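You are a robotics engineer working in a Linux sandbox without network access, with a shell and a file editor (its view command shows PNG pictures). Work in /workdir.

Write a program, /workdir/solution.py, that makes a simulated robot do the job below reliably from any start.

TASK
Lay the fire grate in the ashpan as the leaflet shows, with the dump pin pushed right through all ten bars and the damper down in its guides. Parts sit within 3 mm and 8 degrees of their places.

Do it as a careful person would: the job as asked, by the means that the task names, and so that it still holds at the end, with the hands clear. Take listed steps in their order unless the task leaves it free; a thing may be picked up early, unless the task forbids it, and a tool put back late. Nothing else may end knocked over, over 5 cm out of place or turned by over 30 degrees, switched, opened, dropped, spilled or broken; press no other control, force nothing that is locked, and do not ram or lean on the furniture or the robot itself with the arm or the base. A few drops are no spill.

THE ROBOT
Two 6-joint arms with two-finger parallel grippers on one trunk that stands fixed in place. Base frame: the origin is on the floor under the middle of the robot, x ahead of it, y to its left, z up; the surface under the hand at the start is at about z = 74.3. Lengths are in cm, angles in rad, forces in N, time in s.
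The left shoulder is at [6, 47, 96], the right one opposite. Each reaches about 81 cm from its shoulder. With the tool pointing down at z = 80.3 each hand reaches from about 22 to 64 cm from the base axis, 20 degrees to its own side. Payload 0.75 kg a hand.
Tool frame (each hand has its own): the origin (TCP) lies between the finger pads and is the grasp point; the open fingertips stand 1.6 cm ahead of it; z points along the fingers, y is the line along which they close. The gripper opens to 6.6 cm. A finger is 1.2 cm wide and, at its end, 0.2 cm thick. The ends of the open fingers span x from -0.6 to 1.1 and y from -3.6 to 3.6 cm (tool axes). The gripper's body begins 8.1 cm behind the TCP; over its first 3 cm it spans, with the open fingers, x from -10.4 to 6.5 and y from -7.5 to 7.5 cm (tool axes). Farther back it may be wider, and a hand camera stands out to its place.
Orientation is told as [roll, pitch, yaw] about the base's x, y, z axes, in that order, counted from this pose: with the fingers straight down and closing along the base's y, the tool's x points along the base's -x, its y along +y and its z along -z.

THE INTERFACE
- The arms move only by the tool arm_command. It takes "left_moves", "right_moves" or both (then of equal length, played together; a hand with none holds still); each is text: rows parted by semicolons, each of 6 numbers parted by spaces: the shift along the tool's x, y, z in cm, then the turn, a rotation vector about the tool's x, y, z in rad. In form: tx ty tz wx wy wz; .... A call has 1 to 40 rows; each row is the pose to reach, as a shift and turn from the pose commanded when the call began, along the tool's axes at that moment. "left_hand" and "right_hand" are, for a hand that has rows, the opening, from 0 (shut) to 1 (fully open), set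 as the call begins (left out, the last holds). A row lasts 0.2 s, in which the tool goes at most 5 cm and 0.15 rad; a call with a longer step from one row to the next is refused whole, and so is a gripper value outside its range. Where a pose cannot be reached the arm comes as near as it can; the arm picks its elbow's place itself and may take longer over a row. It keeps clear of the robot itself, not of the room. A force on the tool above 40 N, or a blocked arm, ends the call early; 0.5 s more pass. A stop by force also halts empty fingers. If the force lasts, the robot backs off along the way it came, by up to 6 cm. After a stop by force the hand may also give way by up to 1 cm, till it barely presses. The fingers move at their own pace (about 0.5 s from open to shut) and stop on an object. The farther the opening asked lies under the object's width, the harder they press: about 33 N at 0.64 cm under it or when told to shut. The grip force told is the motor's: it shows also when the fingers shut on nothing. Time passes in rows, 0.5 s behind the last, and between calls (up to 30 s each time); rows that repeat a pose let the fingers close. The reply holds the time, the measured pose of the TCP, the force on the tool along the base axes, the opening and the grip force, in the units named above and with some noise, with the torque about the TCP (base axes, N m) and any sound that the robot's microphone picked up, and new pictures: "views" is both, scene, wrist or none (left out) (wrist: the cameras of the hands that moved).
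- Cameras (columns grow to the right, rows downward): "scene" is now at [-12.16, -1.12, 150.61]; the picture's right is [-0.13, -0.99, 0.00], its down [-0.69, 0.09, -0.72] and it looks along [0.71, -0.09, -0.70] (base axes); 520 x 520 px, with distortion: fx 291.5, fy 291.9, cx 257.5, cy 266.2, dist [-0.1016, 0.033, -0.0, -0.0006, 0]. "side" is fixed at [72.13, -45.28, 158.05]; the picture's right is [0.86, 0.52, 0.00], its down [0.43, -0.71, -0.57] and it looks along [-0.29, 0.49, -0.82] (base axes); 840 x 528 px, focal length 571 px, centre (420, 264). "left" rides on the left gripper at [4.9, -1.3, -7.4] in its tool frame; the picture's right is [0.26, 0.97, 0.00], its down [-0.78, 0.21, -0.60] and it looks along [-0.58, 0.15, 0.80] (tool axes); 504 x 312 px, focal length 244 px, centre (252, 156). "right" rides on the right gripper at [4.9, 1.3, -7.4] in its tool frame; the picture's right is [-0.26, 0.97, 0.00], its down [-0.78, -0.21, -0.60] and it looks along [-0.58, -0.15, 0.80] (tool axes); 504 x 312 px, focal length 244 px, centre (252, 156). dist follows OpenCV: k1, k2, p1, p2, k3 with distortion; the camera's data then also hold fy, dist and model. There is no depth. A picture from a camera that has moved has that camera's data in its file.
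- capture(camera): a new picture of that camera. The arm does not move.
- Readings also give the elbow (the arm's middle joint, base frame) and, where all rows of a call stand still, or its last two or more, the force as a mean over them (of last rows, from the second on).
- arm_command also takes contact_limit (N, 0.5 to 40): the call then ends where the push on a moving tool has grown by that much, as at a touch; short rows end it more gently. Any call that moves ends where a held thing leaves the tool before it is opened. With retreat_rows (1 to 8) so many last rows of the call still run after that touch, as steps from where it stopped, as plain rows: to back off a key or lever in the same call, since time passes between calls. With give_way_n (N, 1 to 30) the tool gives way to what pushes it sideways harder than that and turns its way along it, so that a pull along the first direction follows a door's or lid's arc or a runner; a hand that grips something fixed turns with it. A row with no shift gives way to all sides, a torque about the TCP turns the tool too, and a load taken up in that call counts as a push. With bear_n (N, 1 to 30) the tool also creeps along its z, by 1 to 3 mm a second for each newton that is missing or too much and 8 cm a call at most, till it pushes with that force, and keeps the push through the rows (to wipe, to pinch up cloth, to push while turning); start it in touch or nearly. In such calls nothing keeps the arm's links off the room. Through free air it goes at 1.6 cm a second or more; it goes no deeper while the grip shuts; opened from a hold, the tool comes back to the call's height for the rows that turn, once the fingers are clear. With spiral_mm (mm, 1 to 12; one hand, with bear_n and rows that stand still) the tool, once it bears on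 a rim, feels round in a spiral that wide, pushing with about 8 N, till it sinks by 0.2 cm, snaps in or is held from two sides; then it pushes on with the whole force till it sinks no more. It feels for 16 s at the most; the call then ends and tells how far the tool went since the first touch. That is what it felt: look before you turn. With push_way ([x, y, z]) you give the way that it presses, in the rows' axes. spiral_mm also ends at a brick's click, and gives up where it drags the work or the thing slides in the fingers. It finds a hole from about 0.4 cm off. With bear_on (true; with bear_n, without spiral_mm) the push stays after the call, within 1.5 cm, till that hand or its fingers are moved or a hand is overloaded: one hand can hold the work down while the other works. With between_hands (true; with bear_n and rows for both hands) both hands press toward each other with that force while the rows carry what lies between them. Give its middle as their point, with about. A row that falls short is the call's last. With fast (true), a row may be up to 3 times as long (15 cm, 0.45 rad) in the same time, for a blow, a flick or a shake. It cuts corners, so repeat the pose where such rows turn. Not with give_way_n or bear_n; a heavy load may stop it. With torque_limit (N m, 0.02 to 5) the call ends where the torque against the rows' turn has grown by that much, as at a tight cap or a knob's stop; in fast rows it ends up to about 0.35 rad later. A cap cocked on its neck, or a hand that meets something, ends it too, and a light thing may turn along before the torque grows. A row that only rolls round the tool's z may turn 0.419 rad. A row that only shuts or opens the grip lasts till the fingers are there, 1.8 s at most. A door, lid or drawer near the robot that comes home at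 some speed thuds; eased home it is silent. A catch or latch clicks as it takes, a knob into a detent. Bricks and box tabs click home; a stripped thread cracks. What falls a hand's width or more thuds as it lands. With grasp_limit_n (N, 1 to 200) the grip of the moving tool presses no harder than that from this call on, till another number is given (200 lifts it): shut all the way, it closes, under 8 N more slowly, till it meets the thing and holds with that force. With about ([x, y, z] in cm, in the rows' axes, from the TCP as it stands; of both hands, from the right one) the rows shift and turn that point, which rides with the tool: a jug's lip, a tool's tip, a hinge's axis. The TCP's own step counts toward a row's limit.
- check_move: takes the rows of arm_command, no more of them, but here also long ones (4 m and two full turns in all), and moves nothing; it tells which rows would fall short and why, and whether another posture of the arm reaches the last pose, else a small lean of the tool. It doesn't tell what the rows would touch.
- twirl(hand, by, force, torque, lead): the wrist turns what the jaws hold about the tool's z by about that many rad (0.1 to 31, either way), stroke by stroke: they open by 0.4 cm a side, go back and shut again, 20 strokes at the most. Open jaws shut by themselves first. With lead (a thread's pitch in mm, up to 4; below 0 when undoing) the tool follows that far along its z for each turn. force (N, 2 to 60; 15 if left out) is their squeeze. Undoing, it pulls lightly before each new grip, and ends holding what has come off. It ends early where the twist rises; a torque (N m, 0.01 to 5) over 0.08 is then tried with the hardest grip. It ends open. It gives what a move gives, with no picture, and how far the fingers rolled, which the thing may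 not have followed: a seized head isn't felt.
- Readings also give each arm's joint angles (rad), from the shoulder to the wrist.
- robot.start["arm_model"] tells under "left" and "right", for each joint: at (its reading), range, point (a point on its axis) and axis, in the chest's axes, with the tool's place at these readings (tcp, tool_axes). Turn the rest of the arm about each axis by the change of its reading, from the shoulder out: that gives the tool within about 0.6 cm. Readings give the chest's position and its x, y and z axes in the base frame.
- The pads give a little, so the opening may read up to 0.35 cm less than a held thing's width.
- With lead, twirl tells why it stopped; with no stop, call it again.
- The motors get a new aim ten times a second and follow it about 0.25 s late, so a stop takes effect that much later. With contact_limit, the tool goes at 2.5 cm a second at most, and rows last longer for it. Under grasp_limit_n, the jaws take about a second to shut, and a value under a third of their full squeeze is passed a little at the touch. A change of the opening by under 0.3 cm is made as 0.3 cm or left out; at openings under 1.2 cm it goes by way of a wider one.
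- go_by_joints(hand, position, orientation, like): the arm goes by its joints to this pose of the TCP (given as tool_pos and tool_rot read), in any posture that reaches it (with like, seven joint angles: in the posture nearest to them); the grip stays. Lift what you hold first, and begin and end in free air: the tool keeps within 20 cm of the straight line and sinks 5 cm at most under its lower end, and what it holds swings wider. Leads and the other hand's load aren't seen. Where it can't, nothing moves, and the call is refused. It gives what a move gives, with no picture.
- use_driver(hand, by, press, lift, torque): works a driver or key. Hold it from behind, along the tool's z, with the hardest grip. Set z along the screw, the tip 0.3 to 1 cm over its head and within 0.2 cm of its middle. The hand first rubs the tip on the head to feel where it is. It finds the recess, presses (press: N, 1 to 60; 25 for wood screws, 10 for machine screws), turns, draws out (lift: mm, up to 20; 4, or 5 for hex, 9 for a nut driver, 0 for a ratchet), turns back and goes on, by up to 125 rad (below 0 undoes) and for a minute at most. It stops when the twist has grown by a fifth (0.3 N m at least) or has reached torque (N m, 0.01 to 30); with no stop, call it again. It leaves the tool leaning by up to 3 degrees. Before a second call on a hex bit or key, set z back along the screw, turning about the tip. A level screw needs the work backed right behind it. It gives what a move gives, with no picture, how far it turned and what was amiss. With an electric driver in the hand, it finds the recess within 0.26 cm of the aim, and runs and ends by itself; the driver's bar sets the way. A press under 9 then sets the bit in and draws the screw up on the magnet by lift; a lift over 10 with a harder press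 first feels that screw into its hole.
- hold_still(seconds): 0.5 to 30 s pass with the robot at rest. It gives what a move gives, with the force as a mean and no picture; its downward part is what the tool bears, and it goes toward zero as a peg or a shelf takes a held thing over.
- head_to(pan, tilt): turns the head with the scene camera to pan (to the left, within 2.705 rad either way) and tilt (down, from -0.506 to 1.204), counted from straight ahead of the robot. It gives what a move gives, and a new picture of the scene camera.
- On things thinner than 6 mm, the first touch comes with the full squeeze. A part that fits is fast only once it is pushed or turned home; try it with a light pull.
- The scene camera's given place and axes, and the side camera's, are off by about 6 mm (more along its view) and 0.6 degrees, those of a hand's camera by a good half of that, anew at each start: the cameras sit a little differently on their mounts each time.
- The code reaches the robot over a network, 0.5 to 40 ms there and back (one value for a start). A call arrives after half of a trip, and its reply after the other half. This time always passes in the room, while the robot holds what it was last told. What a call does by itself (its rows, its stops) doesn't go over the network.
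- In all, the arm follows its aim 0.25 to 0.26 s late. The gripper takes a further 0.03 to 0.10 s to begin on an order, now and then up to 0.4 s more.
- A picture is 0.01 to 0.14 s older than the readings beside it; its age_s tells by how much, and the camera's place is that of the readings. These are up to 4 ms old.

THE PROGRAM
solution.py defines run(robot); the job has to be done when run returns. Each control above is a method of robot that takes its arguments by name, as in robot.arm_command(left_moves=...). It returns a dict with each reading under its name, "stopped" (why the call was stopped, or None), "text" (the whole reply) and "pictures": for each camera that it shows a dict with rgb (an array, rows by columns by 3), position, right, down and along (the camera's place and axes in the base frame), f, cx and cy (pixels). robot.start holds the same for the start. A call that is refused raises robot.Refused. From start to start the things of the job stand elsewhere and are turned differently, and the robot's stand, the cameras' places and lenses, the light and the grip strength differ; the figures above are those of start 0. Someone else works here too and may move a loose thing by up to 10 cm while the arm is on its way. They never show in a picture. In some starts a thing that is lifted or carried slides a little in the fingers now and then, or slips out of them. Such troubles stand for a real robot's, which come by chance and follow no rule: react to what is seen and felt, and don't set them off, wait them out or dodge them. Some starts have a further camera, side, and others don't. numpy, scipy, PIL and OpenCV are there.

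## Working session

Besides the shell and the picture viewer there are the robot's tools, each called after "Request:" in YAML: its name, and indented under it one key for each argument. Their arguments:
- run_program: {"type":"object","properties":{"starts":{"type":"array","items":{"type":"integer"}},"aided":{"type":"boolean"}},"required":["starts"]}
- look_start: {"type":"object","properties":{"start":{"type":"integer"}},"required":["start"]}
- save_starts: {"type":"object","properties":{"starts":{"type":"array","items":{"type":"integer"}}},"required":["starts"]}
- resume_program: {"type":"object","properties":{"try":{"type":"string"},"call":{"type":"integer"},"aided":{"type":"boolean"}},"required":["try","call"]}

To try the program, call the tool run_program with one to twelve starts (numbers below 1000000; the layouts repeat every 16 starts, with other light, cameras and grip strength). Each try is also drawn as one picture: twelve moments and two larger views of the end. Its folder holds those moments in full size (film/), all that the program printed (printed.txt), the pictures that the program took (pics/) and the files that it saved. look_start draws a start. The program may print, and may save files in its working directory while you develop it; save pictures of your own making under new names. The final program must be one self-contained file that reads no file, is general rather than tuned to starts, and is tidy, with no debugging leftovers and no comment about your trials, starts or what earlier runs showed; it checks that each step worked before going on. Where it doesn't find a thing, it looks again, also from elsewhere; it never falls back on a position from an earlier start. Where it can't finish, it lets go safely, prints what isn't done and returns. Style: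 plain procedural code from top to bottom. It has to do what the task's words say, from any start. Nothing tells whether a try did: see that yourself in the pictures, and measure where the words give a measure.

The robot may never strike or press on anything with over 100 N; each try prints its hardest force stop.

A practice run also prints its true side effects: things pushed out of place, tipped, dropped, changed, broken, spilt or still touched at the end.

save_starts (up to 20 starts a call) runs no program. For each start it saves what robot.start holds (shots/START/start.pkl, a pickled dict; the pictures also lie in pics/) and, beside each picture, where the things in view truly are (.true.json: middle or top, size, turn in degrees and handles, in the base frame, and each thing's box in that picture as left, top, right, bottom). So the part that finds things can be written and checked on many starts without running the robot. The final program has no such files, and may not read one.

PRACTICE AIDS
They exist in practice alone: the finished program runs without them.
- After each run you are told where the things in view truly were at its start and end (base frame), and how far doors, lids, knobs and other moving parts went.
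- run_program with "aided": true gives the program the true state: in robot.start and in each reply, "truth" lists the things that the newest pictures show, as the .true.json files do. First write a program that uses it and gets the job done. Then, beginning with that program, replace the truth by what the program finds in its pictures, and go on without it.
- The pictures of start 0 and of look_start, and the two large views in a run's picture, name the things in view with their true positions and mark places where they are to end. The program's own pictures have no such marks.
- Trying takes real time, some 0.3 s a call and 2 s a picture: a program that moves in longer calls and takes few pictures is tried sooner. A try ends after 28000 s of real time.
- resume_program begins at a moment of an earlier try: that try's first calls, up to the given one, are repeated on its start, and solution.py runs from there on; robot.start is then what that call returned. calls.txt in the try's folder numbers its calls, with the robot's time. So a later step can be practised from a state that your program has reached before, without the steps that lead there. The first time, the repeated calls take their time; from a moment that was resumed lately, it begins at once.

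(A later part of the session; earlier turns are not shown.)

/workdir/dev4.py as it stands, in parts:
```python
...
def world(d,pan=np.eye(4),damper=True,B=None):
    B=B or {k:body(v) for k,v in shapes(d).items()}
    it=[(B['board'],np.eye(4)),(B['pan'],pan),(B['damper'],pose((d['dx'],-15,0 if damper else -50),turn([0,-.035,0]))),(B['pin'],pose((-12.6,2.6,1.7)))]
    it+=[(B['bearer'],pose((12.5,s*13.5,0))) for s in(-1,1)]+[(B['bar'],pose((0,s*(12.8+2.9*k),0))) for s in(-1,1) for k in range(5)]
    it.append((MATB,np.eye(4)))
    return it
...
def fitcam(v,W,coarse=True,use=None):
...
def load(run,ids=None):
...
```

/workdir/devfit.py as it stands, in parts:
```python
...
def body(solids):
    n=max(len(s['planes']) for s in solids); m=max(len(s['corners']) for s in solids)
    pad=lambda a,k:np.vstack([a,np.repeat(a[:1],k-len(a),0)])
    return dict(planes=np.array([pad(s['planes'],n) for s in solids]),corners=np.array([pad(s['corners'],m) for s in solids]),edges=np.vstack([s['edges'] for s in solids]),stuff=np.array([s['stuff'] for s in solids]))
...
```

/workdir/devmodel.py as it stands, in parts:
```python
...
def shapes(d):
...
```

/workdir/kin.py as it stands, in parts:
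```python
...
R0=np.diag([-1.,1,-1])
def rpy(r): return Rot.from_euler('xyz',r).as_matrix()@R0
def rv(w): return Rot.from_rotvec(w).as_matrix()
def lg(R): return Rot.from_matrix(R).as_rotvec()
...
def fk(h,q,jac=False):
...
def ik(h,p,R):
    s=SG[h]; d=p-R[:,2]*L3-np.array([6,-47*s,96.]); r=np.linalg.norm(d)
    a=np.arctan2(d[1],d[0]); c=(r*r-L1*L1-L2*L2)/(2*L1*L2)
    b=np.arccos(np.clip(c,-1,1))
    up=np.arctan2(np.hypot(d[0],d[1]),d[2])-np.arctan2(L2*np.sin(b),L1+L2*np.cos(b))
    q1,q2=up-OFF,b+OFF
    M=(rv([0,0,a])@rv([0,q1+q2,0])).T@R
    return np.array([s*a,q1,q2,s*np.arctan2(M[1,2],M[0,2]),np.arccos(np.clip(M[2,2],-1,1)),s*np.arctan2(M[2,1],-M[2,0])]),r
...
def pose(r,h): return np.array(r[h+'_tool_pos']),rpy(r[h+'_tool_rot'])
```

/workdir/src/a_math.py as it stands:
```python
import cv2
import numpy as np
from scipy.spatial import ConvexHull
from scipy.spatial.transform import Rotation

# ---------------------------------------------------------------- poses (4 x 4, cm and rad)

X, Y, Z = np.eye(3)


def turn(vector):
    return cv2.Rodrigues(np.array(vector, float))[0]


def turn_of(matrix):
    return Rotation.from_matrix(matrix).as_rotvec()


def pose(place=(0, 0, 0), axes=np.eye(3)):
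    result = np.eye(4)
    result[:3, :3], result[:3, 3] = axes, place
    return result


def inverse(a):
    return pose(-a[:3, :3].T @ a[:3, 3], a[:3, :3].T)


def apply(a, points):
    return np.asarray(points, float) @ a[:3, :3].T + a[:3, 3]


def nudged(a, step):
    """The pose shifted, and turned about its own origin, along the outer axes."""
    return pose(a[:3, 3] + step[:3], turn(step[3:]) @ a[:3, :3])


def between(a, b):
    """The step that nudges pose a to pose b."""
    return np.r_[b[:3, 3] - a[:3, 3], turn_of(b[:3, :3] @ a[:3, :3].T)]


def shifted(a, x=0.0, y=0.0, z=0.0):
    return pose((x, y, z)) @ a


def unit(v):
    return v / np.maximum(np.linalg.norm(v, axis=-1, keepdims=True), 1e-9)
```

```bash
cd /workdir && cat > dev8.py <<'E'
from dev4 import *
d,pan,Ts=pickle.load(open('tmp/ba.pkl','rb'))
B={k:body(v) for k,v in shapes(d).items()}; out=[]
runs=[('004_start13',list(range(96,202)))]+[('003_start13',None)]+[(f'005_start{s}',None) for s in (29,0,7,2,4,3,9,11,6,1)]
for run,ids in runs:
    V=load(run,None if ids is None else list(range(2,14))+ids)
    for v in V:
        W=world(d,pan if run=='004_start13' and v['i']>14 else np.eye(4),v['damper'],B); fitcam(v,W); fitcam(v,W,False)
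        if v['good']>.6 and v['n']>200: out.append(dict(run=run,i=v['i'],h=v['h'],read=v['Tt'],true=v['K']@v['T']@inverse(v['M']),cmd=v['cmd'],tag=v['tag'],good=v['good'],H=v['H'],cam=v['K']@v['T']))
    print(run,len(V),len(out),flush=True)
pickle.dump(out,open('tmp/err.pkl','wb'))
E
time python3 dev8.py; python3 - <<'E'
import pickle,numpy as np,kin
exec(open('src/a_math.py').read())
np.set_printoptions(precision=1,suppress=True,linewidth=200,sign=' ')
O=pickle.load(open('tmp/err.pkl','rb'))
f=lambda a:' '.join('%5.0f'%x for x in a)
for o in O:
    if o['run'] in('004_start13',) and o['i']>90 or o['run']=='005_start0':
        q=[kin.ik(o['h'],o[k][:3,3],o[k][:3,:3])[0] for k in('read','true','cmd')]
        print(o['run'][2],o['i'],o['h'][0],o['tag'],'q',f(q[0]*57.3),'| true-read',f((q[1]-q[0])*1e3),'| cmd-read',f((q[2]-q[0])*1e3),'| tcp mm',f((o['true']-o['read'])[:3,3]*10))
E
```

```text
004_start13 51 51
003_start13 33 80
005_start29 18 98
005_start0 18 116
005_start7 18 134
005_start2 18 152
005_start4 16 168
005_start3 18 186
005_start9 18 204
005_start11 18 222
005_start6 18 240
005_start1 18 258
4 96 r  q    55    34    78   -29    54    70 | true-read   -15    -9    11    35   -10   -32 | cmd-read     0    14   -19    -5     6    -0 | tcp mm     1    -4    -1
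4 116 r step q    55    35    77   -29    54    70 | true-read   -13    -4     6    31   -10   -29 | cmd-read    -1     1    -4    -2     2    -1 | tcp mm     1    -2    -2
4 117 r step q    55    35    77   -29    54    70 | true-read   -13    -4     6    31    -9   -28 | cmd-read     0     3    -6    -3     4     1 | tcp mm     1    -3    -1
4 118 r step q    55    35    77   -29    54    70 | true-read   -13    -5     8    29   -10   -26 | cmd-read     1     5    -9    -3     5     2 | tcp mm     1    -3    -2
4 119 r step q    55    35    77   -29    54    70 | true-read   -13    -5     6    33   -10   -30 | cmd-read     2     8    -9    -1     5    -1 | tcp mm     1    -3    -2
4 120 r step q    55    35    76   -29    54    70 | true-read   -13    -5     8    31   -11   -27 | cmd-read     4    10    -8    -2     5     1 | tcp mm     1    -3    -1
4 121 r step q    55    36    76   -29    55    70 | true-read   -13    -6     9    30   -11   -27 | cmd-read     4    10    -8    -2     4     1 | tcp mm     1    -3    -1
4 122 r step q    55    36    76   -29    55    70 | true-read   -13    -6     9    30   -11   -27 | cmd-read     3     6    -2    -2     1     1 | tcp mm     1    -3    -2
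4 123 r step q    55    36    76   -29    55    70 | true-read   -13    -5     8    30   -11   -27 | cmd-read     1     3     3    -3    -1     1 | tcp mm     1    -3    -2
4 124 r step q    55    36    76   -29    54    70 | true-read   -13    -4     6    31    -8   -26 | cmd-read     1     1     7    -4    -2     3 | tcp mm     1    -3    -1
4 125 r step q    55    36    76   -29    54    70 | true-read   -13    -4     6    31   -10   -28 | cmd-read     0    -1     7    -4    -3     3 | tcp mm     1    -2    -2
4 126 r step q    55    36    77   -29    54    70 | true-read   -13    -4     6    32    -9   -28 | cmd-read    -1    -4    11    -5    -4     2 | tcp mm     1    -2    -2
4 127 r step q    55    36    77   -29    54    70 | true-read   -13    -3     4    32    -9   -29 | cmd-read    -1    -7    11    -5    -6     2 | tcp mm     1    -2    -2
4 128 r step q    55    36    77   -29    54    70 | true-read   -12    -5     9    28   -12   -24 | cmd-read    -2   -11     7    -6    -4     3 | tcp mm     1    -3    -2
4 129 r step q    55    36    77   -29    54    70 | true-read   -13    -5     7    30   -11   -27 | cmd-read    -2   -13     9    -5    -6     1 | tcp mm     1    -2    -2
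4 130 r step q    55    36    78   -29    54    70 | true-read   -12    -3     4    31    -8   -28 | cmd-read    -1   -15     5    -6    -3     2 | tcp mm     1    -2    -2
4 131 r step q    55    36    78   -29    54    70 | true-read   -12    -3     3    32    -7   -29 | cmd-read    -2   -18     4    -5    -3     2 | tcp mm     1    -2    -1
4 132 r step q    55    36    78   -29    54    70 | true-read   -12    -3     5    29   -10   -27 | cmd-read    -2   -21    10    -8    -7     4 | tcp mm     1    -2    -2
4 133 r step q    55    35    79   -29    53    70 | true-read   -11    -1     3    27    -9   -25 | cmd-read    -2   -21     3    -7    -4     4 | tcp mm     1    -2    -2
4 162 r rand q    55    36    76   -27    56    65 | true-read   -12    -3     5    29    -9   -27 | cmd-read    -3     8    -6    -1     5    -9 | tcp mm     1    -2    -2
4 163 r rand q    55    36    75   -26    55    71 | true-read   -12    -3     4    30    -6   -26 | cmd-read    -2    -7    -3     3    -9     0 | tcp mm     1    -2    -2
4 164 r rand q    54    36    75   -26    58    65 | true-read   -12    -4     6    31    -9   -26 | cmd-read    -3   -12    -4    -6     4    -7 | tcp mm     0    -2    -1
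4 165 r rand q    55    36    76   -28    56    68 | true-read   -13    -2     3    33    -7   -29 | cmd-read     4     2    15    -8   -12    11 | tcp mm     1    -2    -2
4 166 r rand q    54    35    79   -26    52    67 | true-read   -12    -3     6    30    -9   -27 | cmd-read    -5   -34     9    10    -9   -10 | tcp mm     1    -2    -2
4 167 r rand q    54    35    79   -29    52    72 | true-read   -13    -4     4    35    -9   -32 | cmd-read     2    11   -10    -3     3    -2 | tcp mm     1    -2    -1
4 168 r rand q    56    36    74   -28    58    70 | true-read   -13    -6    11    29   -13   -24 | cmd-read     1    14   -19     2    11    -6 | tcp mm     1    -3    -2
4 169 r rand q    55    35    81   -31    49    72 | true-read    -9    -4    10    18   -12   -16 | cmd-read    -7   -36    14    -5   -18     1 | tcp mm     1    -3    -2
4 170 r rand q    56    36    73   -27    61    70 | true-read   -13    -5    10    27   -15   -24 | cmd-read     5    14   -19     0    12    -3 | tcp mm     1    -2    -2
4 171 r rand q    56    35    81   -32    52    77 | true-read    -6    -5    12    21   -10   -12 | cmd-read    -3   -33     9    -7   -13    -1 | tcp mm    -1    -2    -2
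4 172 r rand q    55    35    82   -32    50    72 | true-read   -10    -4     9    20   -11   -17 | cmd-read    -2   -18    -3     4    -0    -8 | tcp mm     0    -3    -2
4 173 r rand q    56    36    76   -29    56    66 | true-read   -13    -3     4    31    -7   -28 | cmd-read     4    15   -22     1    13    -5 | tcp mm     1    -2    -2
4 174 r rand q    56    36    75   -28    54    66 | true-read   -12    -7    10    30   -12   -28 | cmd-read    -3    -5     2     4    -3    -9 | tcp mm     0    -3    -1
4 175 r rand q    54    36    76   -28    54    66 | true-read   -13    -4     5    34    -9   -30 | cmd-read    -4   -18     8    -4    -5    -0 | tcp mm     1    -2    -1
4 176 r rand q    56    35    81   -31    49    73 | true-read   -10    -4     9    22   -12   -18 | cmd-read     1   -34    11   -11    -9     0 | tcp mm     1    -3    -2
4 177 r rand q    54    36    76   -23    51    63 | true-read   -12    -5     8    29   -10   -26 | cmd-read    -4    15   -21    10    14   -13 | tcp mm     1    -2    -1
4 178 r rand q    56    36    76   -28    54    73 | true-read   -11    -6    10    27   -12   -21 | cmd-read     3   -31     8    -9     9     5 | tcp mm     0    -2    -2
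4 179 r rand q    55    36    76   -29    52    67 | true-read   -12    -6    10    28   -11   -22 | cmd-read    -3     1    -4    -3    -5    -5 | tcp mm     0    -3    -2
4 180 r rand q    57    37    72   -28    62    71 | true-read   -12    -6    11    29   -13   -24 | cmd-read     3     5    -3    -2     5     8 | tcp mm     1    -2    -2
4 181 r rand q    55    38    70   -27    62    68 | true-read   -13    -6    10    31   -12   -25 | cmd-read    -4     9   -11     6     5    -9 | tcp mm     1    -2    -2
5 4 r  q    46    -8   110     0    78    46 | true-read    28   -15    18   -17   -40   122 | cmd-read     8    20   -17    -9    -1     7 | tcp mm    -2     6    -0
5 5 r  q    51    13    92     0    75    51 | true-read    24   -16    26   -19   -49   119 | cmd-read     6    15   -12    -7    -2     6 | tcp mm    -4     6    -1
5 6 r  q    61    15    99     0    64    61 | true-read    24    -9    19   -21   -46   120 | cmd-read     6    15     7    -4    -6     4 | tcp mm    -4     6    -1
5 7 r  q    45    10   115     0    56   -29 | true-read    20   -15    24   -15   -46   117 | cmd-read    -5   -22    12    -3    -6    -9 | tcp mm    -2     4    -1
5 8 r  q    31    14   106     0    59   -16 | true-read    16   -23    33   -16   -49   113 | cmd-read    -4    14   -12    -7     5     8 | tcp mm    -2     3     1
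5 9 r  q    44    15   108   -10    49    50 | true-read    19   -16    27   -22   -46   117 | cmd-read     6    14    -1   -11    -1     8 | tcp mm    -3     5     1
5 10 r  q    43    28    87   -20    49    54 | true-read    14   -21    39   -22   -56   115 | cmd-read    -2    13   -11   -17     1     9 | tcp mm    -4     6     2
5 11 r  q    60    31    77   -23    61    70 | true-read    19   -13    33   -27   -50   122 | cmd-read     3    10    -5    -4    -1     5 | tcp mm    -6     7    -1
5 12 r  q    34    28    81    10    64   -55 | true-read    11   -20    33   -13   -51   101 | cmd-read    -4    13   -13    -4    10    -7 | tcp mm    -1     3     1
5 14 l  q    46    -7   110     0    77    46 | true-read     3     1    -5   -19    20    54 | cmd-read     5    13   -12    -1     0     3 | tcp mm     0     4     1
5 15 l  q    52    13    92    -0    75    52 | true-read     2     4    -8   -19    20    52 | cmd-read     1    15   -14     2     0    -1 | tcp mm     1     3     1
5 16 l  q    61    16    99    -0    64    61 | true-read     2     6   -10   -21    21    54 | cmd-read     3    13     5     4    -4    -0 | tcp mm     2     3     0
5 17 l  q    45    10   115    -0    56   -29 | true-read    -1     8   -11   -14    23    47 | cmd-read    -4   -15     3     1     3   -10 | tcp mm     1     3    -0
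5 18 l  q    31    15   106     0    59   -16 | true-read     4     9   -17   -17    32    55 | cmd-read    -2    12    -6    -4    -2    10 | tcp mm    -0     2     1
5 19 l  q    44    15   108   -10    49    50 | true-read     4    10   -15   -21    27    51 | cmd-read     1    10     4    -3    -6     1 | tcp mm     1     2    -0
5 20 l  q    43    28    87   -20    49    55 | true-read     2     4    -4   -18    13    51 | cmd-read    -2    12   -13    -4    -1    -3 | tcp mm     1     2    -0
5 21 l  q    61    32    78   -23    61    70 | true-read     1     5    -8   -20    17    52 | cmd-read     2     9   -11     1     1    -4 | tcp mm     3     3     1
5 22 l  q    34    28    81    10    64   -55 | true-read    -0    15   -25   -12    36    50 | cmd-read    -2     8    -9     1     3    -3 | tcp mm     0     2    -1
real	1m38.033s
user	2m34.225s
sys	0m1.007s
```

```bash
cd /workdir && cat > dev9.py <<'E'
import pickle,numpy as np,kin
exec(open('src/a_math.py').read())
np.set_printoptions(precision=1,suppress=True,linewidth=200,sign=' ')
O=pickle.load(open('tmp/err.pkl','rb'))
def basis(o):
    h=o['h']; q=kin.ik(h,o['read'][:3,3],o['read'][:3,:3])[0]; p,R,J,(S,E,W)=kin.fk(h,q,True); I=np.eye(6)
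    tool=np.block([[R,0*R],[0*R,R]]); base=np.block([[np.eye(3),np.cross(np.eye(3),p-S).T],[0*R,np.eye(3)]])
    # gravity moments about the joints (kg cm)
    ms=[(0.8,(S+E)/2,1),(0.35,E*.7+W*.3,2),(0.45,E*.2+W*.8,3),(0.15,W+R[:,2]*4,4),(0.65,W+R[:,2]*11-R[:,0]*2.5,5)]; pts=[S,S,E,W,W,W]
    g=np.array([sum(m*np.cross(c-pts[j],-Z)@J[3:,j] for m,c,k in ms if k>=j) for j in range(6)])
    qc=kin.ik(h,o['cmd'][:3,3],o['cmd'][:3,:3])[0]
    return dict(j=(J,[.03]*5+[.07]),t=(tool,[.3]*3+[.02]*3),b=(base,[.5]*3+[.01]*3),g=(J*g,[0,3e-4,3e-4,3e-3,3e-3,3e-3]),s=(J*(q-np.array([.8,.3,1.5,0,1.1,.5])),[.02]*6),l=(np.vstack([np.array([unit(E-S),unit(W-E)]).T,np.zeros((3,2))]),[.3,.3]),e=(J*(qc-q),[.3]*6),G=(J*np.tanh(g*3),[0,0,0,.01,.01,.01]))
for o in O: o['B']=basis(o); o['y']=between(o['read'],o['true'])
keys=sorted({(o['run'],o['h']) for o in O})
sig=np.array([.05]*3+[.003]*3)
for model in ('j','jt','jtb','jtbg','jtbs','jtbl','jtbe','jtbG','jtbgsl','jtbgsle'):
    res=[];P=[]
    for k in keys:
        U=[o for o in O if (o['run'],o['h'])==k and o['i']<100]
        if len(U)<6: continue
        A=np.array([np.hstack([o['B'][m][0]*o['B'][m][1] for m in model])/sig[:,None] for o in U]); y=np.array([o['y']/sig for o in U])
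        for i in range(len(U)):
            m=np.arange(len(U))!=i; a=A[m].reshape(-1,A.shape[2]); x=np.linalg.solve(a.T@a+np.eye(a.shape[1]),a.T@y[m].ravel()); res.append((y[i]-A[i]@x)*sig)
        P.append(x*np.hstack([o['B'][m][1] for m in model]))
    res=np.array(res)*([10]*3+[1e3]*3); print(model,'rms',res.std(0),'med',np.median(abs(res),0)*1.48)
    if model in('jtb','jtbgsle'): print(' mean',np.mean(P,0)*1e3,'\n sd',np.std(P,0)*1e3)
E
python3 dev9.py
```

```text
j rms [ 1.2  1.9  1.3  3.8  4.1  2.3] med [ 1.2  1.4  0.8  3.1  4.2  1.7]
jt rms [ 1.1  1.2  0.9  4.   3.4  2.3] med [ 1.   1.   0.8  3.6  2.9  1.8]
jtb rms [ 1.   0.7  0.8  2.9  3.   2.2] med [ 0.8  0.6  0.7  2.4  2.2  1.6]
 mean [  -1.4   -2.8   -0.1   -1.7   -3.5   -0.6   -2.8  -31.5   39.6    0.6    0.6    0.4 -237.6   19.9    6.9   -0.     0.2   -0. ] 
 sd [   9.2    6.1    6.8   32.7   23.3   40.1  121.3  130.9  202.2    3.1    2.8    3.3  440.7  192.8  251.3    4.2    4.     1. ]
jtbg rms [ 1.   0.6  0.7  3.3  3.   2.2] med [ 0.8  0.5  0.6  3.2  2.1  1.8]
jtbs rms [ 1.1  0.6  0.7  3.   3.   2.2] med [ 0.7  0.5  0.6  2.7  2.3  2.1]
jtbl rms [ 1.1  0.6  0.8  2.9  3.   2.3] med [ 0.8  0.5  0.7  2.4  2.   1.7]
jtbe rms [ 0.9  0.7  0.8  3.1  3.   2.2] med [ 0.6  0.6  0.6  2.6  2.1  1.8]
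jtbG rms [ 1.   0.7  0.8  3.   3.2  2.1] med [ 0.7  0.6  0.7  2.3  2.3  1.9]
jtbgsl rms [ 1.1  0.6  0.7  3.   3.   2. ] med [ 0.8  0.5  0.6  2.6  2.2  2. ]
jtbgsle rms [ 1.   0.7  0.7  3.1  3.2  1.9] med [ 0.7  0.7  0.5  2.9  2.3  1.8]
 mean [   0.1   -1.8   -5.7   -1.8   -3.8    1.4   38.   -38.3   57.7    0.6    2.7    0.3 -164.1   25.2   -3.4    0.1    0.6   -0.1    0.     0.     0.    -0.8    0.4    0.    -4.8    3.4    1.8   -3.6
    2.2   -1.6  -48.5  -90.3  -25.2  -56.1  -57.     2.7  -54.6  -46.2] 
 sd [   9.8    7.3    7.6   31.9   22.6   39.6  126.6  129.5  175.9    2.8    3.1    3.2  398.9  140.7  248.8    4.3    4.     1.1    0.     0.     0.1    0.6    0.9    0.     4.1    4.8    3.4    3.5
    3.     1.5   76.6   84.   113.2   45.6   61.7   77.1  107.7  109.2]
```

```bash
cd /workdir && cat > prog5.py <<'E'
import pickle
LOG=[]
def run(robot):
    rng=np.random.default_rng(1)
    cmd={h:list(pose(robot.start,h)) for h in('left','right')}
    def log(h,r,tag,**k): LOG.append(dict(h=h,p=cmd[h][0],R=cmd[h][1],r={a:b for a,b in r.items() if a not in('pictures','arm_model')},tag=tag,**k))
    log('right',robot.start,'start')
    def move(h,p,R,n=None,hold=0,tag=''):
        p=np.array(p,float)
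        p0,Rc=cmd[h]; d=Rc.T@(p-p0); w=lg(Rc.T@R)
        n=n or max(1,int(np.ceil(max(np.linalg.norm(d)/3,np.linalg.norm(w)/0.12))))
        if max(ik(h,p0+(p-p0)*t,Rc@rv(w*t))[1] for t in np.linspace(0,1,10))>60.0: print('far',p); return
        rows=[np.r_[d,w]*(i+1)/n for i in range(n)]+[np.r_[d,w]]*hold
        r=robot.arm_command(**{h+'_moves':';'.join(' '.join('%.5f'%v for v in x) for x in rows)})
        cmd[h]=[p,R]; log(h,r,tag,n=n,hold=hold)
        if r['stopped'] or [k for k in r if 'reach' in k]: print(len(LOG)-1,h,p,r['stopped'])
    def Rt(yaw,pitch=0,roll=0): return rv([0,0,yaw])@rpy([roll,-pitch,0])
    def byj(h,p,R):
        e=Rot.from_matrix(R@R0).as_euler('xyz')
        r=robot.go_by_joints(hand=h,position=list(map(float,p)),orientation=list(map(float,e)),like=LOG[-1]['r'][h+'_joint angles']); cmd[h]=[np.array(p,float),R]; log(h,r,'byj'); print(r['text'][:60],r['stopped'])
    move('left',[26,42,102],Rt(0)); h='right'
    move(h,[40,-20,95],Rt(0)); byj(h,[40,-20,95],Rt(0))
    for k,(p,e) in enumerate([((44,-2,90),(0,.45)),((44,-24,86),(0,.45)),((56,-14,88),(0,.6)),((32,-14,88),(1.57,0)),((38,-8,90),(0,.1))]):
        p=np.array(p,float); R=Rt(*e); move(h,p,R,hold=3,tag='goto')
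        for i in range(24):
            a=rng.choice([.3,.6,1.2]); move(h,p+rng.normal(size=3)*a*.6,R@rv(rng.normal(size=3)*a*.02),n=int(rng.choice([1,3,6])),hold=2,tag='rand')
            if i%6==0: move(h,*cmd[h],hold=8,tag='hold')
        if k<2:
            for i in range(8):
                o=rng.normal(size=3)*.15; move(h,p+o+[0,0,3],R,tag='up'); move(h,p+o,R,n=(2,8)[i%2],hold=2,tag='down')
            move(h,p+[0,0,4],R,tag='up')
            for i in range(16): move(h,p+[0,0,3-i*.3],R,n=1,hold=1,tag='steps')
    pickle.dump(LOG,open('log.pkl','wb'))
E
cat kin.py prog5.py > solution.py
```

```text
(no output)
```

Request:
run_program:
  starts: [13,10,5]
  aided: true

```text
start 13: the program ran to its end; ended at 332 s after 214 calls; force stops 0; side effects: none; picture: runs/007_start13/film.png
truly, at the start (base frame, cm): notched bearer middle [58.5, 13.5, 77.4], turned -90.0 degrees; notched bearer middle [58.5, -13.5, 77.4], turned -90.0 degrees; fire bar middle [46.0, 12.8, 76.7], turned -90.0 degrees; fire bar middle [46.0, 15.7, 76.7], turned -90.0 degrees; fire bar middle [46.0, 18.6, 76.7], turned -90.0 degrees; fire bar middle [46.0, 21.5, 76.7], turned -90.0 degrees; fire bar middle [46.0, 24.4, 76.7], turned -90.0 degrees; fire bar middle [46.0, -12.8, 76.7], turned -90.0 degrees; fire bar middle [46.0, -15.7, 76.7], turned -90.0 degrees; fire bar middle [46.0, -18.6, 76.7], turned -90.0 degrees; fire bar middle [46.0, -21.5, 76.7], turned -90.0 degrees; fire bar middle [46.0, -24.4, 76.7], turned -90.0 degrees; damper middle [33.4, -15.0, 77.7], turned -90.0 degrees; dump pin middle [33.4, 13.5, 77.2], turned 0.0 degrees; ashpan middle [45.6, 0.0, 79.0], turned -90.0 degrees; grate kit board middle [46.0, 0.0, 75.9], turned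 -90.0 degrees
truly, at the end (base frame, cm): notched bearer middle [58.5, 13.5, 77.4], turned -90.0 degrees; notched bearer middle [58.5, -13.5, 77.4], turned -90.0 degrees; fire bar middle [46.0, 12.8, 76.7], turned -90.0 degrees; fire bar middle [46.0, 15.7, 76.7], turned -90.0 degrees; fire bar middle [46.0, 18.6, 76.7], turned -90.0 degrees; fire bar middle [46.0, 21.5, 76.7], turned -90.0 degrees; fire bar middle [46.0, 24.4, 76.7], turned -90.0 degrees; fire bar middle [46.0, -12.8, 76.7], turned -90.0 degrees; fire bar middle [46.0, -15.7, 76.7], turned -90.0 degrees; fire bar middle [46.0, -18.6, 76.7], turned -90.0 degrees; fire bar middle [46.0, -21.5, 76.7], turned -90.0 degrees; fire bar middle [46.0, -24.4, 76.7], turned -90.0 degrees; damper middle [33.4, -15.0, 77.7], turned -90.0 degrees; dump pin middle [33.4, 13.5, 77.2], turned 0.0 degrees; ashpan middle [45.6, 0.0, 79.0], turned -90.0 degrees; grate kit board middle [46.0, 0.0, 75.9], turned -90.0 degrees
t: 5.0
left_tool_pos: [26.13, 41.89, 101.83]
left_tool_rot:  None

start 10: the program ran to its end; ended at 331 s after 214 calls; force stops 0; side effects: none; picture: runs/007_start10/film.png
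truly, at the start (base frame, cm): notched bearer middle [58.5, 8.5, 77.4], turned -90.0 degrees; notched bearer middle [58.5, -18.5, 77.4], turned -90.0 degrees; fire bar middle [46.0, 7.8, 76.7], turned -90.0 degrees; fire bar middle [46.0, 10.7, 76.7], turned -90.0 degrees; fire bar middle [46.0, 13.6, 76.7], turned -90.0 degrees; fire bar middle [46.0, 16.5, 76.7], turned -90.0 degrees; fire bar middle [46.0, 19.4, 76.7], turned -90.0 degrees; fire bar middle [46.0, -17.8, 76.7], turned -90.0 degrees; fire bar middle [46.0, -20.7, 76.7], turned -90.0 degrees; fire bar middle [46.0, -23.6, 76.7], turned -90.0 degrees; fire bar middle [46.0, -26.5, 76.7], turned -90.0 degrees; fire bar middle [46.0, -29.4, 76.7], turned -90.0 degrees; damper middle [33.4, -20.0, 77.7], turned -90.0 degrees; dump pin middle [33.4, 8.5, 77.2], turned 0.0 degrees; ashpan middle [45.6, -5.0, 79.0], turned -90.0 degrees; grate kit board middle [46.0, -5.0, 75.9], turned -90.0 degrees
truly, at the end (base frame, cm): notched bearer middle [58.5, 8.5, 77.4], turned -90.0 degrees; notched bearer middle [58.5, -18.5, 77.4], turned -90.0 degrees; fire bar middle [46.0, 7.8, 76.7], turned -90.0 degrees; fire bar middle [46.0, 10.7, 76.7], turned -90.0 degrees; fire bar middle [46.0, 13.6, 76.7], turned -90.0 degrees; fire bar middle [46.0, 16.5, 76.7], turned -90.0 degrees; fire bar middle [46.0, 19.4, 76.7], turned -90.0 degrees; fire bar middle [46.0, -17.8, 76.7], turned -90.0 degrees; fire bar middle [46.0, -20.7, 76.7], turned -90.0 degrees; fire bar middle [46.0, -23.6, 76.7], turned -90.0 degrees; fire bar middle [46.0, -26.5, 76.7], turned -90.0 degrees; fire bar middle [46.0, -29.4, 76.7], turned -90.0 degrees; damper middle [33.4, -20.0, 77.7], turned -90.0 degrees; dump pin middle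 [33.4, 8.5, 77.2], turned 0.0 degrees; ashpan middle [45.6, -5.0, 79.0], turned -90.0 degrees; grate kit board middle [46.0, -5.0, 75.9], turned -90.0 degrees
t: 4.6
left_tool_pos: [26.01, 41.89, 101.78]
left_tool_rot:  None

start 5: the program ran to its end; ended at 331 s after 214 calls; force stops 0; side effects: none; picture: runs/007_start5/film.png
truly, at the start (base frame, cm): notched bearer middle [58.5, 13.5, 77.4], turned -90.0 degrees; notched bearer middle [58.5, -13.5, 77.4], turned -90.0 degrees; fire bar middle [46.0, 12.8, 76.7], turned -90.0 degrees; fire bar middle [46.0, 15.7, 76.7], turned -90.0 degrees; fire bar middle [46.0, 18.6, 76.7], turned -90.0 degrees; fire bar middle [46.0, 21.5, 76.7], turned -90.0 degrees; fire bar middle [46.0, 24.4, 76.7], turned -90.0 degrees; fire bar middle [46.0, -12.8, 76.7], turned -90.0 degrees; fire bar middle [46.0, -15.7, 76.7], turned -90.0 degrees; fire bar middle [46.0, -18.6, 76.7], turned -90.0 degrees; fire bar middle [46.0, -21.5, 76.7], turned -90.0 degrees; fire bar middle [46.0, -24.4, 76.7], turned -90.0 degrees; damper middle [32.7, -12.3, 77.3], turned 97.0 degrees; dump pin middle [33.4, 13.5, 77.2], turned 0.0 degrees; ashpan middle [45.6, 0.0, 79.0], turned -90.0 degrees; grate kit board middle [46.0, 0.0, 75.9], turned -90.0 degrees
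truly, at the end (base frame, cm): notched bearer middle [58.5, 13.5, 77.4], turned -90.0 degrees; notched bearer middle [58.5, -13.5, 77.4], turned -90.0 degrees; fire bar middle [46.0, 12.8, 76.7], turned -90.0 degrees; fire bar middle [46.0, 15.7, 76.7], turned -90.0 degrees; fire bar middle [46.0, 18.6, 76.7], turned -90.0 degrees; fire bar middle [46.0, 21.5, 76.7], turned -90.0 degrees; fire bar middle [46.0, 24.4, 76.7], turned -90.0 degrees; fire bar middle [46.0, -12.8, 76.7], turned -90.0 degrees; fire bar middle [46.0, -15.7, 76.7], turned -90.0 degrees; fire bar middle [46.0, -18.6, 76.7], turned -90.0 degrees; fire bar middle [46.0, -21.5, 76.7], turned -90.0 degrees; fire bar middle [46.0, -24.4, 76.7], turned -90.0 degrees; damper middle [32.7, -12.3, 77.3], turned 97.0 degrees; dump pin middle [33.4, 13.5, 77.2], turned 0.0 degrees; ashpan middle [45.6, 0.0, 79.0], turned -90.0 degrees; grate kit board middle [46.0, 0.0, 75.9], turned -90.0 degrees
t: 4.6
left_tool_pos: [26.01, 41.96, 101.77]
left_tool_rot:  None
```

```bash
cd /workdir && ls -la --time-style=full-iso runs/007_start*/log.pkl; cat > dev10.py <<'E'
import pickle,numpy as np,kin,sys
f=lambda a:' '.join('%5.1f'%x for x in a)
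def loadq(run):
    L=pickle.load(open(f'runs/{run}/log.pkl','rb')); h='right'
    for e in L:
        e['q']=kin.ik(h,*kin.pose(e['r'],h))[0]; e['c']=kin.ik(h,e['p'],e['R'])[0]
    return L
if __name__=='__main__':
  L=loadq('007_start13')
  for i,e in enumerate(L):
    if e['h']=='right' and 2<i<68:
        print(i,e['tag'].ljust(5),e.get('n'),'moved',f((e['q']-L[i-1]['q'])*1e3),'| lead',f((e['c']-e['q'])*1e3),'| mm',f((kin.pose(e['r'],'right')[0]-kin.pose(L[i-1]['r'],'right')[0])*10),'F',f(e['r']['right_wrist_force']))
E
python3 dev10.py; python3 -c "import matplotlib; print(matplotlib.__version__)"
```

```text
-rw-r--r-- 1 agent agent 952051 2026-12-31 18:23:47.382259364 +0000 runs/007_start10/log.pkl
-rw-r--r-- 1 agent agent 952065 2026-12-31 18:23:49.162259439 +0000 runs/007_start13/log.pkl
-rw-r--r-- 1 agent agent 952116 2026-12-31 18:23:48.742259422 +0000 runs/007_start5/log.pkl
3 byj   None moved  -0.9  13.5  11.2  -0.1 -10.4  -0.8 | lead  -3.1  -5.1   2.9  -1.0  -2.1  -4.8 | mm  -0.6  -1.0  -9.1 F  -2.7  -1.0   3.6
4 goto  7 moved 317.3 438.2 -477.1 -407.1 -168.8 447.2 | lead   2.1 -13.5  -1.4  -8.4  -4.5   6.5 | mm  39.4 176.6 -57.7 F -14.0 -22.5  -1.8
5 rand  3 moved   0.1  19.5 -19.8  -4.2   8.2  -1.0 | lead  -0.6  -7.9 -13.2  -2.3   4.4  -4.5 | mm   1.9   1.2  -4.7 F -14.8 -22.3  -1.8
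6 hold  1 moved   0.6   1.0  -1.9  -2.1   0.6   2.1 | lead  -1.2  -8.9 -11.4  -0.2   3.8  -6.5 | mm   0.2   0.3   0.2 F -12.2 -18.6  -0.7
7 rand  3 moved   1.1   1.0   1.8  -1.9   2.5   1.9 | lead   1.7 -30.7  12.0  -6.0 -12.0   5.5 | mm  -0.7  -0.6  -1.1 F   8.8  12.7   2.8
8 rand  1 moved  -0.0  -2.7  28.5   0.3 -26.9   2.9 | lead  -1.8 -32.8  -6.7   0.1   2.8  -0.3 | mm  -1.8  -1.0  -7.1 F   6.0   9.6  -1.5
9 rand  1 moved   0.1   1.0  -2.5  -0.1   2.2   1.4 | lead  -3.6 -25.1  -5.3   2.8 -12.7  -4.2 | mm   0.1   0.1   0.2 F  -4.8  -6.8  -0.5
10 rand  1 moved  -0.9  53.6 -125.6  63.6  66.3 -33.3 | lead  -1.6  -7.4 -15.4  -2.4   5.2   2.7 | mm   0.2  15.5   4.0 F -15.2 -24.2  -2.6
11 rand  1 moved   2.7 -61.6 165.9 -77.6 -74.7  44.6 | lead  -0.4 -54.0   7.2  -7.4 -11.2  -0.1 | mm  -3.7 -22.6 -11.4 F  15.2  24.3  -2.0
12 rand  1 moved  10.5  -0.5   0.8   1.3   2.5  23.5 | lead   1.5 -46.0  -8.2  -6.9  -1.3   6.4 | mm  -5.1   3.4  -0.1 F  -1.6  -3.2  -7.0
13 hold  1 moved   0.8  -0.4  -2.8  -0.9   1.2  -0.9 | lead   0.7 -45.6  -5.4  -6.0  -2.5   7.2 | mm   0.1   0.7   1.2 F  -0.3  -0.5  -5.9
14 rand  6 moved -14.5  -2.4 -26.1  18.3   5.7 -45.3 | lead  -3.0 -27.2 -15.9   2.8   7.1  -3.7 | mm   7.1   0.8   8.5 F  -8.6 -12.9  -4.7
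15 rand  6 moved  -6.8  -0.4  33.3   0.9  -9.5 -10.2 | lead  -2.2 -47.2  -0.1  -3.2  -7.7  -3.7 | mm  -1.2  -8.1 -10.5 F  15.8  24.2  -1.7
16 rand  6 moved  10.5  -2.3 -17.8 -29.0   5.8  43.0 | lead   2.4 -24.2 -23.0  -3.5   6.8  -0.9 | mm   1.9   4.9   9.0 F  -7.9 -12.6  -4.0
17 rand  3 moved  -1.8   1.6 -15.9  27.9  11.0 -25.2 | lead  -2.2 -25.5 -17.0   0.5   5.6  -3.8 | mm  -2.0   2.7   2.0 F  -7.4 -11.0  -5.0
18 rand  6 moved   6.5  -1.6  17.0 -44.0 -12.8   6.9 | lead   3.0 -46.6   6.9  -7.7  -9.3   2.7 | mm   2.3  -2.0  -1.1 F  14.0  20.0  -2.4
19 rand  1 moved  -7.6  -0.0 -29.6  45.0  17.9  -2.4 | lead  -2.5 -17.5 -10.6  -3.3  -0.3  -1.0 | mm  -0.5   3.5   6.0 F -11.7 -18.2  -3.8
20 hold  1 moved  -1.3   0.2  -2.5   0.9   1.1  -1.5 | lead  -1.2 -17.7  -8.1  -4.2  -1.4   0.5 | mm   0.7  -0.1   0.6 F  -9.8 -14.9  -2.8
21 rand  3 moved  -0.5   0.1  29.2   3.0 -36.7  -2.3 | lead  -2.9 -46.0   2.6   0.8  -5.1  -3.4 | mm  -1.5   0.4  -8.8 F  12.3  19.0  -1.7
22 rand  6 moved  -1.0  -1.6 -11.1   1.6  22.9   0.2 | lead   0.2 -21.1 -22.8  -5.7  11.2   2.7 | mm   0.1  -1.9   3.8 F  -8.0 -12.6  -3.9
23 rand  3 moved   3.8 -33.8  54.0 -20.1  -3.8  15.2 | lead   2.7 -53.5  11.3 -11.0 -12.9   8.5 | mm  -4.7  -9.0   3.1 F  15.2  23.9  -1.9
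24 rand  6 moved -13.8  26.1 -73.2  34.9   1.0 -61.0 | lead  -2.4  -2.9 -20.0  -1.3   3.3  -5.3 | mm  10.2  11.4   6.9 F -14.2 -21.7  -1.6
25 rand  3 moved   1.8   4.8  -0.3  -5.9  13.9  22.1 | lead   1.2  -6.2  -8.3  -5.4  -0.3   5.3 | mm  -1.2  -2.5  -2.8 F -11.1 -17.6  -0.8
26 rand  1 moved   4.9   0.6   0.1  -8.7  -0.4  12.2 | lead   2.4 -17.9   3.4  -7.3  -8.7   6.9 | mm  -0.9   1.2   0.2 F   4.7   6.7   3.2
27 hold  1 moved   0.0  -0.9   3.4  -0.1  -3.0  -0.9 | lead   2.4 -17.0   0.1  -7.2  -5.6   7.8 | mm  -0.2  -0.1  -0.5 F   3.2   3.7   2.2
28 rand  6 moved   1.5   1.3  18.9  -2.4 -14.4   4.1 | lead   3.1 -25.3  -6.2  -7.8  -0.1   4.8 | mm  -1.9  -1.1  -6.4 F  10.6  15.3   1.5
29 rand  3 moved   0.8   0.5 -21.9  -7.3  13.7   4.6 | lead   1.7  -9.2 -15.5  -4.3   6.2   1.3 | mm   2.7   1.9   7.1 F -12.9 -19.6  -1.9
30 rand  3 moved  -0.1 -12.4  66.4 -21.3 -41.5  -0.5 | lead  -3.1 -51.1   3.2  -3.0  -7.8  -2.5 | mm  -2.6  -7.6 -12.1 F  14.0  23.7  -1.5
31 rand  3 moved -31.5  -0.6   2.1  51.4 -34.6 -13.2 | lead  -1.8 -40.4  -7.2  -3.3  -8.8   3.3 | mm   8.8  -2.4  -2.6 F  -1.8  -0.9  -4.6
32 rand  3 moved  32.4  13.2 -89.5  -3.0 111.1   0.8 | lead   3.1  -7.2 -15.0  -5.2   4.7   2.7 | mm -10.5  10.5  18.6 F -13.4 -22.4  -1.4
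33 up    1 moved   1.6   1.3 -14.8  -9.9  27.0 -12.2 | lead   3.4 -43.8 -21.8  -5.8  13.1  -2.3 | mm   0.5  -2.1   4.0 F  -2.5  -6.0  -7.9
34 down  2 moved   0.4  -2.7  40.5 -13.0 -67.4  27.0 | lead   3.1 -17.8  -3.0  -6.8   4.7   6.4 | mm   1.8   3.0  -8.9 F   7.1  10.8   4.1
35 up    2 moved  -0.3   1.8 -58.0   9.1  79.0 -31.8 | lead   1.8 -40.0 -10.7  -1.1   4.2  -0.4 | mm   0.1  -1.8  15.2 F  -6.0  -9.2  -7.2
36 down  8 moved   0.1  -1.2  42.9  -8.2 -62.2  27.8 | lead   1.8 -15.8   6.1  -6.8  -9.5   7.4 | mm   0.6   1.9 -11.1 F   5.4  10.3   5.3
37 up    1 moved   3.6   2.0 -39.2   5.9  63.5 -22.0 | lead   3.7 -41.8  -8.9  -0.6   0.9   1.1 | mm  -2.5  -1.7   9.5 F  -5.1  -9.5  -6.5
38 down  2 moved   0.4  -0.9  37.7  -7.5 -62.2  28.0 | lead   3.3 -17.4  12.4  -7.1 -12.6   8.8 | mm   1.0   3.1  -9.6 F   5.6   8.0   3.8
39 up    2 moved   0.8  -0.3 -40.1   7.5  68.7 -29.2 | lead   1.1 -41.6 -14.3   1.0   1.9  -2.8 | mm  -1.7  -3.3  10.9 F  -3.3  -7.3  -7.2
40 down  8 moved  -0.6  -1.1  43.2  -5.9 -67.0  27.4 | lead   1.7 -18.0   3.1  -6.9  -7.5   5.5 | mm   0.9   2.6 -11.3 F   6.3  10.2   4.4
41 up    1 moved  -2.7   0.7 -41.8   7.0  56.8 -31.3 | lead  -0.2 -35.7 -14.2  -0.2   3.9  -0.5 | mm   1.1  -2.2  11.3 F  -5.9  -9.0  -7.4
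42 down  2 moved  -0.8  -1.4  34.7  -5.6 -61.2  24.7 | lead   0.6 -10.9  10.3  -8.6 -10.6  10.3 | mm   1.6   3.3  -8.4 F   3.4   6.3   6.0
43 up    1 moved  -2.3   2.0 -59.3   8.1  70.2 -32.5 | lead  -1.5 -23.0 -12.4  -0.4   2.0  -1.2 | mm   1.8  -1.1  15.9 F -11.1 -15.8  -5.8
44 down  8 moved  -1.0   6.6  45.8  -8.5 -67.9  29.6 | lead  -0.5  -7.1   2.1  -5.6  -6.1   4.6 | mm   1.1   1.7 -16.4 F   3.1   4.9   6.0
45 up    1 moved   1.5   0.6 -17.0   6.8  58.2 -20.6 | lead   5.3 -47.9  -7.0  -2.7  -0.5   3.8 | mm  -4.2  -5.9   3.0 F  -3.6  -4.9  -8.8
46 down  2 moved   1.0  -1.8  38.8  -8.5 -64.8  29.2 | lead   4.2 -22.2  12.3  -8.3 -11.0  10.3 | mm   0.9   3.5  -9.3 F   6.9   9.8   4.3
47 up    2 moved  -0.2   1.8 -46.7  10.3  75.3 -33.8 | lead   1.3 -50.1  -9.2  -2.0  -0.8   0.3 | mm  -1.4  -3.3  11.5 F  -3.1  -3.7  -9.4
48 down  8 moved   0.6  -2.9  51.5 -10.8 -72.0  33.0 | lead   0.7 -24.6  -0.3  -5.0  -5.1   3.0 | mm   0.4   1.9 -12.5 F   7.7  11.7   2.6
49 up    2 moved  -0.4   0.3 -64.6  12.0  88.4 -38.9 | lead   2.2 -49.9 -19.2   0.2   6.7  -3.2 | mm  -0.3  -1.9  17.8 F  -1.2  -3.2  -9.5
50 steps 1 moved   0.5   1.7  -0.3   0.6 -11.0   2.8 | lead   1.6 -46.1   4.9  -4.6  -9.2   6.0 | mm   0.6   2.2  -0.6 F  15.3  23.2   1.5
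51 steps 1 moved   0.3  -2.4   8.3  -1.0  -9.4   3.8 | lead   1.3 -41.8   3.3  -4.9  -7.7   5.9 | mm  -0.2   0.2  -1.0 F  10.5  16.5   0.4
52 steps 1 moved  -0.4  -1.0   2.6   1.0  -5.8   1.7 | lead   1.7 -38.9   7.2  -7.2  -9.7   7.7 | mm   0.2   0.5  -0.2 F  12.9  21.0   2.6
53 steps 1 moved  -0.4   0.7   7.5  -1.2  -7.8   3.0 | lead   2.1 -37.5   6.0  -7.3  -9.7   8.3 | mm   0.0  -0.4  -2.6 F  12.2  20.1   2.8
54 steps 1 moved   0.3  -0.9   3.3  -2.7  -6.7   4.1 | lead   1.8 -34.5   8.9  -6.0 -10.7   7.7 | mm   0.4   0.5  -0.2 F  10.9  17.6   1.4
55 steps 1 moved  -0.0  -0.4   8.9  -1.2  -8.2   2.6 | lead   1.8 -31.8   6.1  -6.3 -10.1   8.7 | mm  -0.3  -0.4  -2.4 F  10.7  16.8   2.0
56 steps 1 moved  -0.2  -0.7   2.4  -0.3  -8.1   3.3 | lead   2.0 -28.7   9.5  -7.4  -9.6   8.9 | mm   0.5   0.9  -0.1 F   8.7  14.9   3.6
57 steps 1 moved   0.1   0.6   4.5  -1.7  -7.5   4.5 | lead   1.9 -26.9  10.8  -7.1  -9.6   8.0 | mm   0.2   0.3  -1.5 F   7.9  11.2   3.8
58 steps 1 moved   0.1  -0.1   5.4  -2.5  -6.4   5.8 | lead   1.8 -24.3  10.9  -6.1 -10.6   5.7 | mm   0.1  -0.1  -1.4 F   8.2  11.5   4.3
59 steps 1 moved  -0.2   0.8   4.0   0.2  -6.3   1.5 | lead   2.0 -22.4  12.3  -7.7 -11.7   7.8 | mm   0.0   0.2  -1.6 F   6.5   9.7   5.4
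60 steps 1 moved   0.8  -0.9  13.0  -2.9  -9.7   4.5 | lead   1.1 -18.8   4.5  -6.3  -9.3   6.8 | mm  -0.9  -0.8  -3.3 F   3.9   5.7   3.1
61 steps 1 moved  -0.2   1.5   0.5  -0.3  -6.5   2.6 | lead   1.3 -17.5   9.1  -7.5 -10.0   7.8 | mm   0.5   0.9  -0.8 F   5.8   8.5   6.0
62 steps 1 moved  -0.2  -0.1   4.2  -0.8  -6.1   1.7 | lead   1.5 -14.5   9.9  -8.2 -11.1   9.6 | mm   0.1   0.1  -1.1 F   4.8   8.4   5.0
63 steps 1 moved  -0.3  -2.4  11.9  -3.2 -10.7   6.3 | lead   1.8  -9.1   2.8  -6.6  -7.5   6.8 | mm  -0.1  -0.8  -2.0 F   5.5   6.7   5.8
64 steps 1 moved   0.0   2.6   3.7  -1.3  -5.8   2.8 | lead   1.8  -8.7   3.7  -6.9  -8.7   7.5 | mm   0.0   0.0  -2.5 F   4.4   5.0   5.7
65 steps 1 moved   0.5   0.9   5.0  -1.9  -8.8   3.4 | lead   1.3  -6.5   3.2  -6.6  -6.9   7.6 | mm   0.0   0.5  -1.8 F   3.7   5.4   6.2
66 goto  8 moved -325.5 -423.7 890.2 -90.1 -516.2 -84.3 | lead  -1.2 -40.6   6.6  -8.2  -8.7   1.6 | mm  -2.6 -220.8 -38.2 F  12.1  11.0  -5.3
67 rand  3 moved  14.4  -3.9  27.8 -30.4  -8.9  51.6 | lead   6.1 -38.6   6.6 -13.9  -1.0  13.7 | mm  -7.8  -1.0  -4.6 F  10.0   6.6  -5.9Traceback (most recent call last):
  File "<string>", line 1, in <module>
    import matplotlib; print(matplotlib.__version__)
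    ^^^^^^^^^^^^^^^^^
ModuleNotFoundError: No module named 'matplotlib'
```

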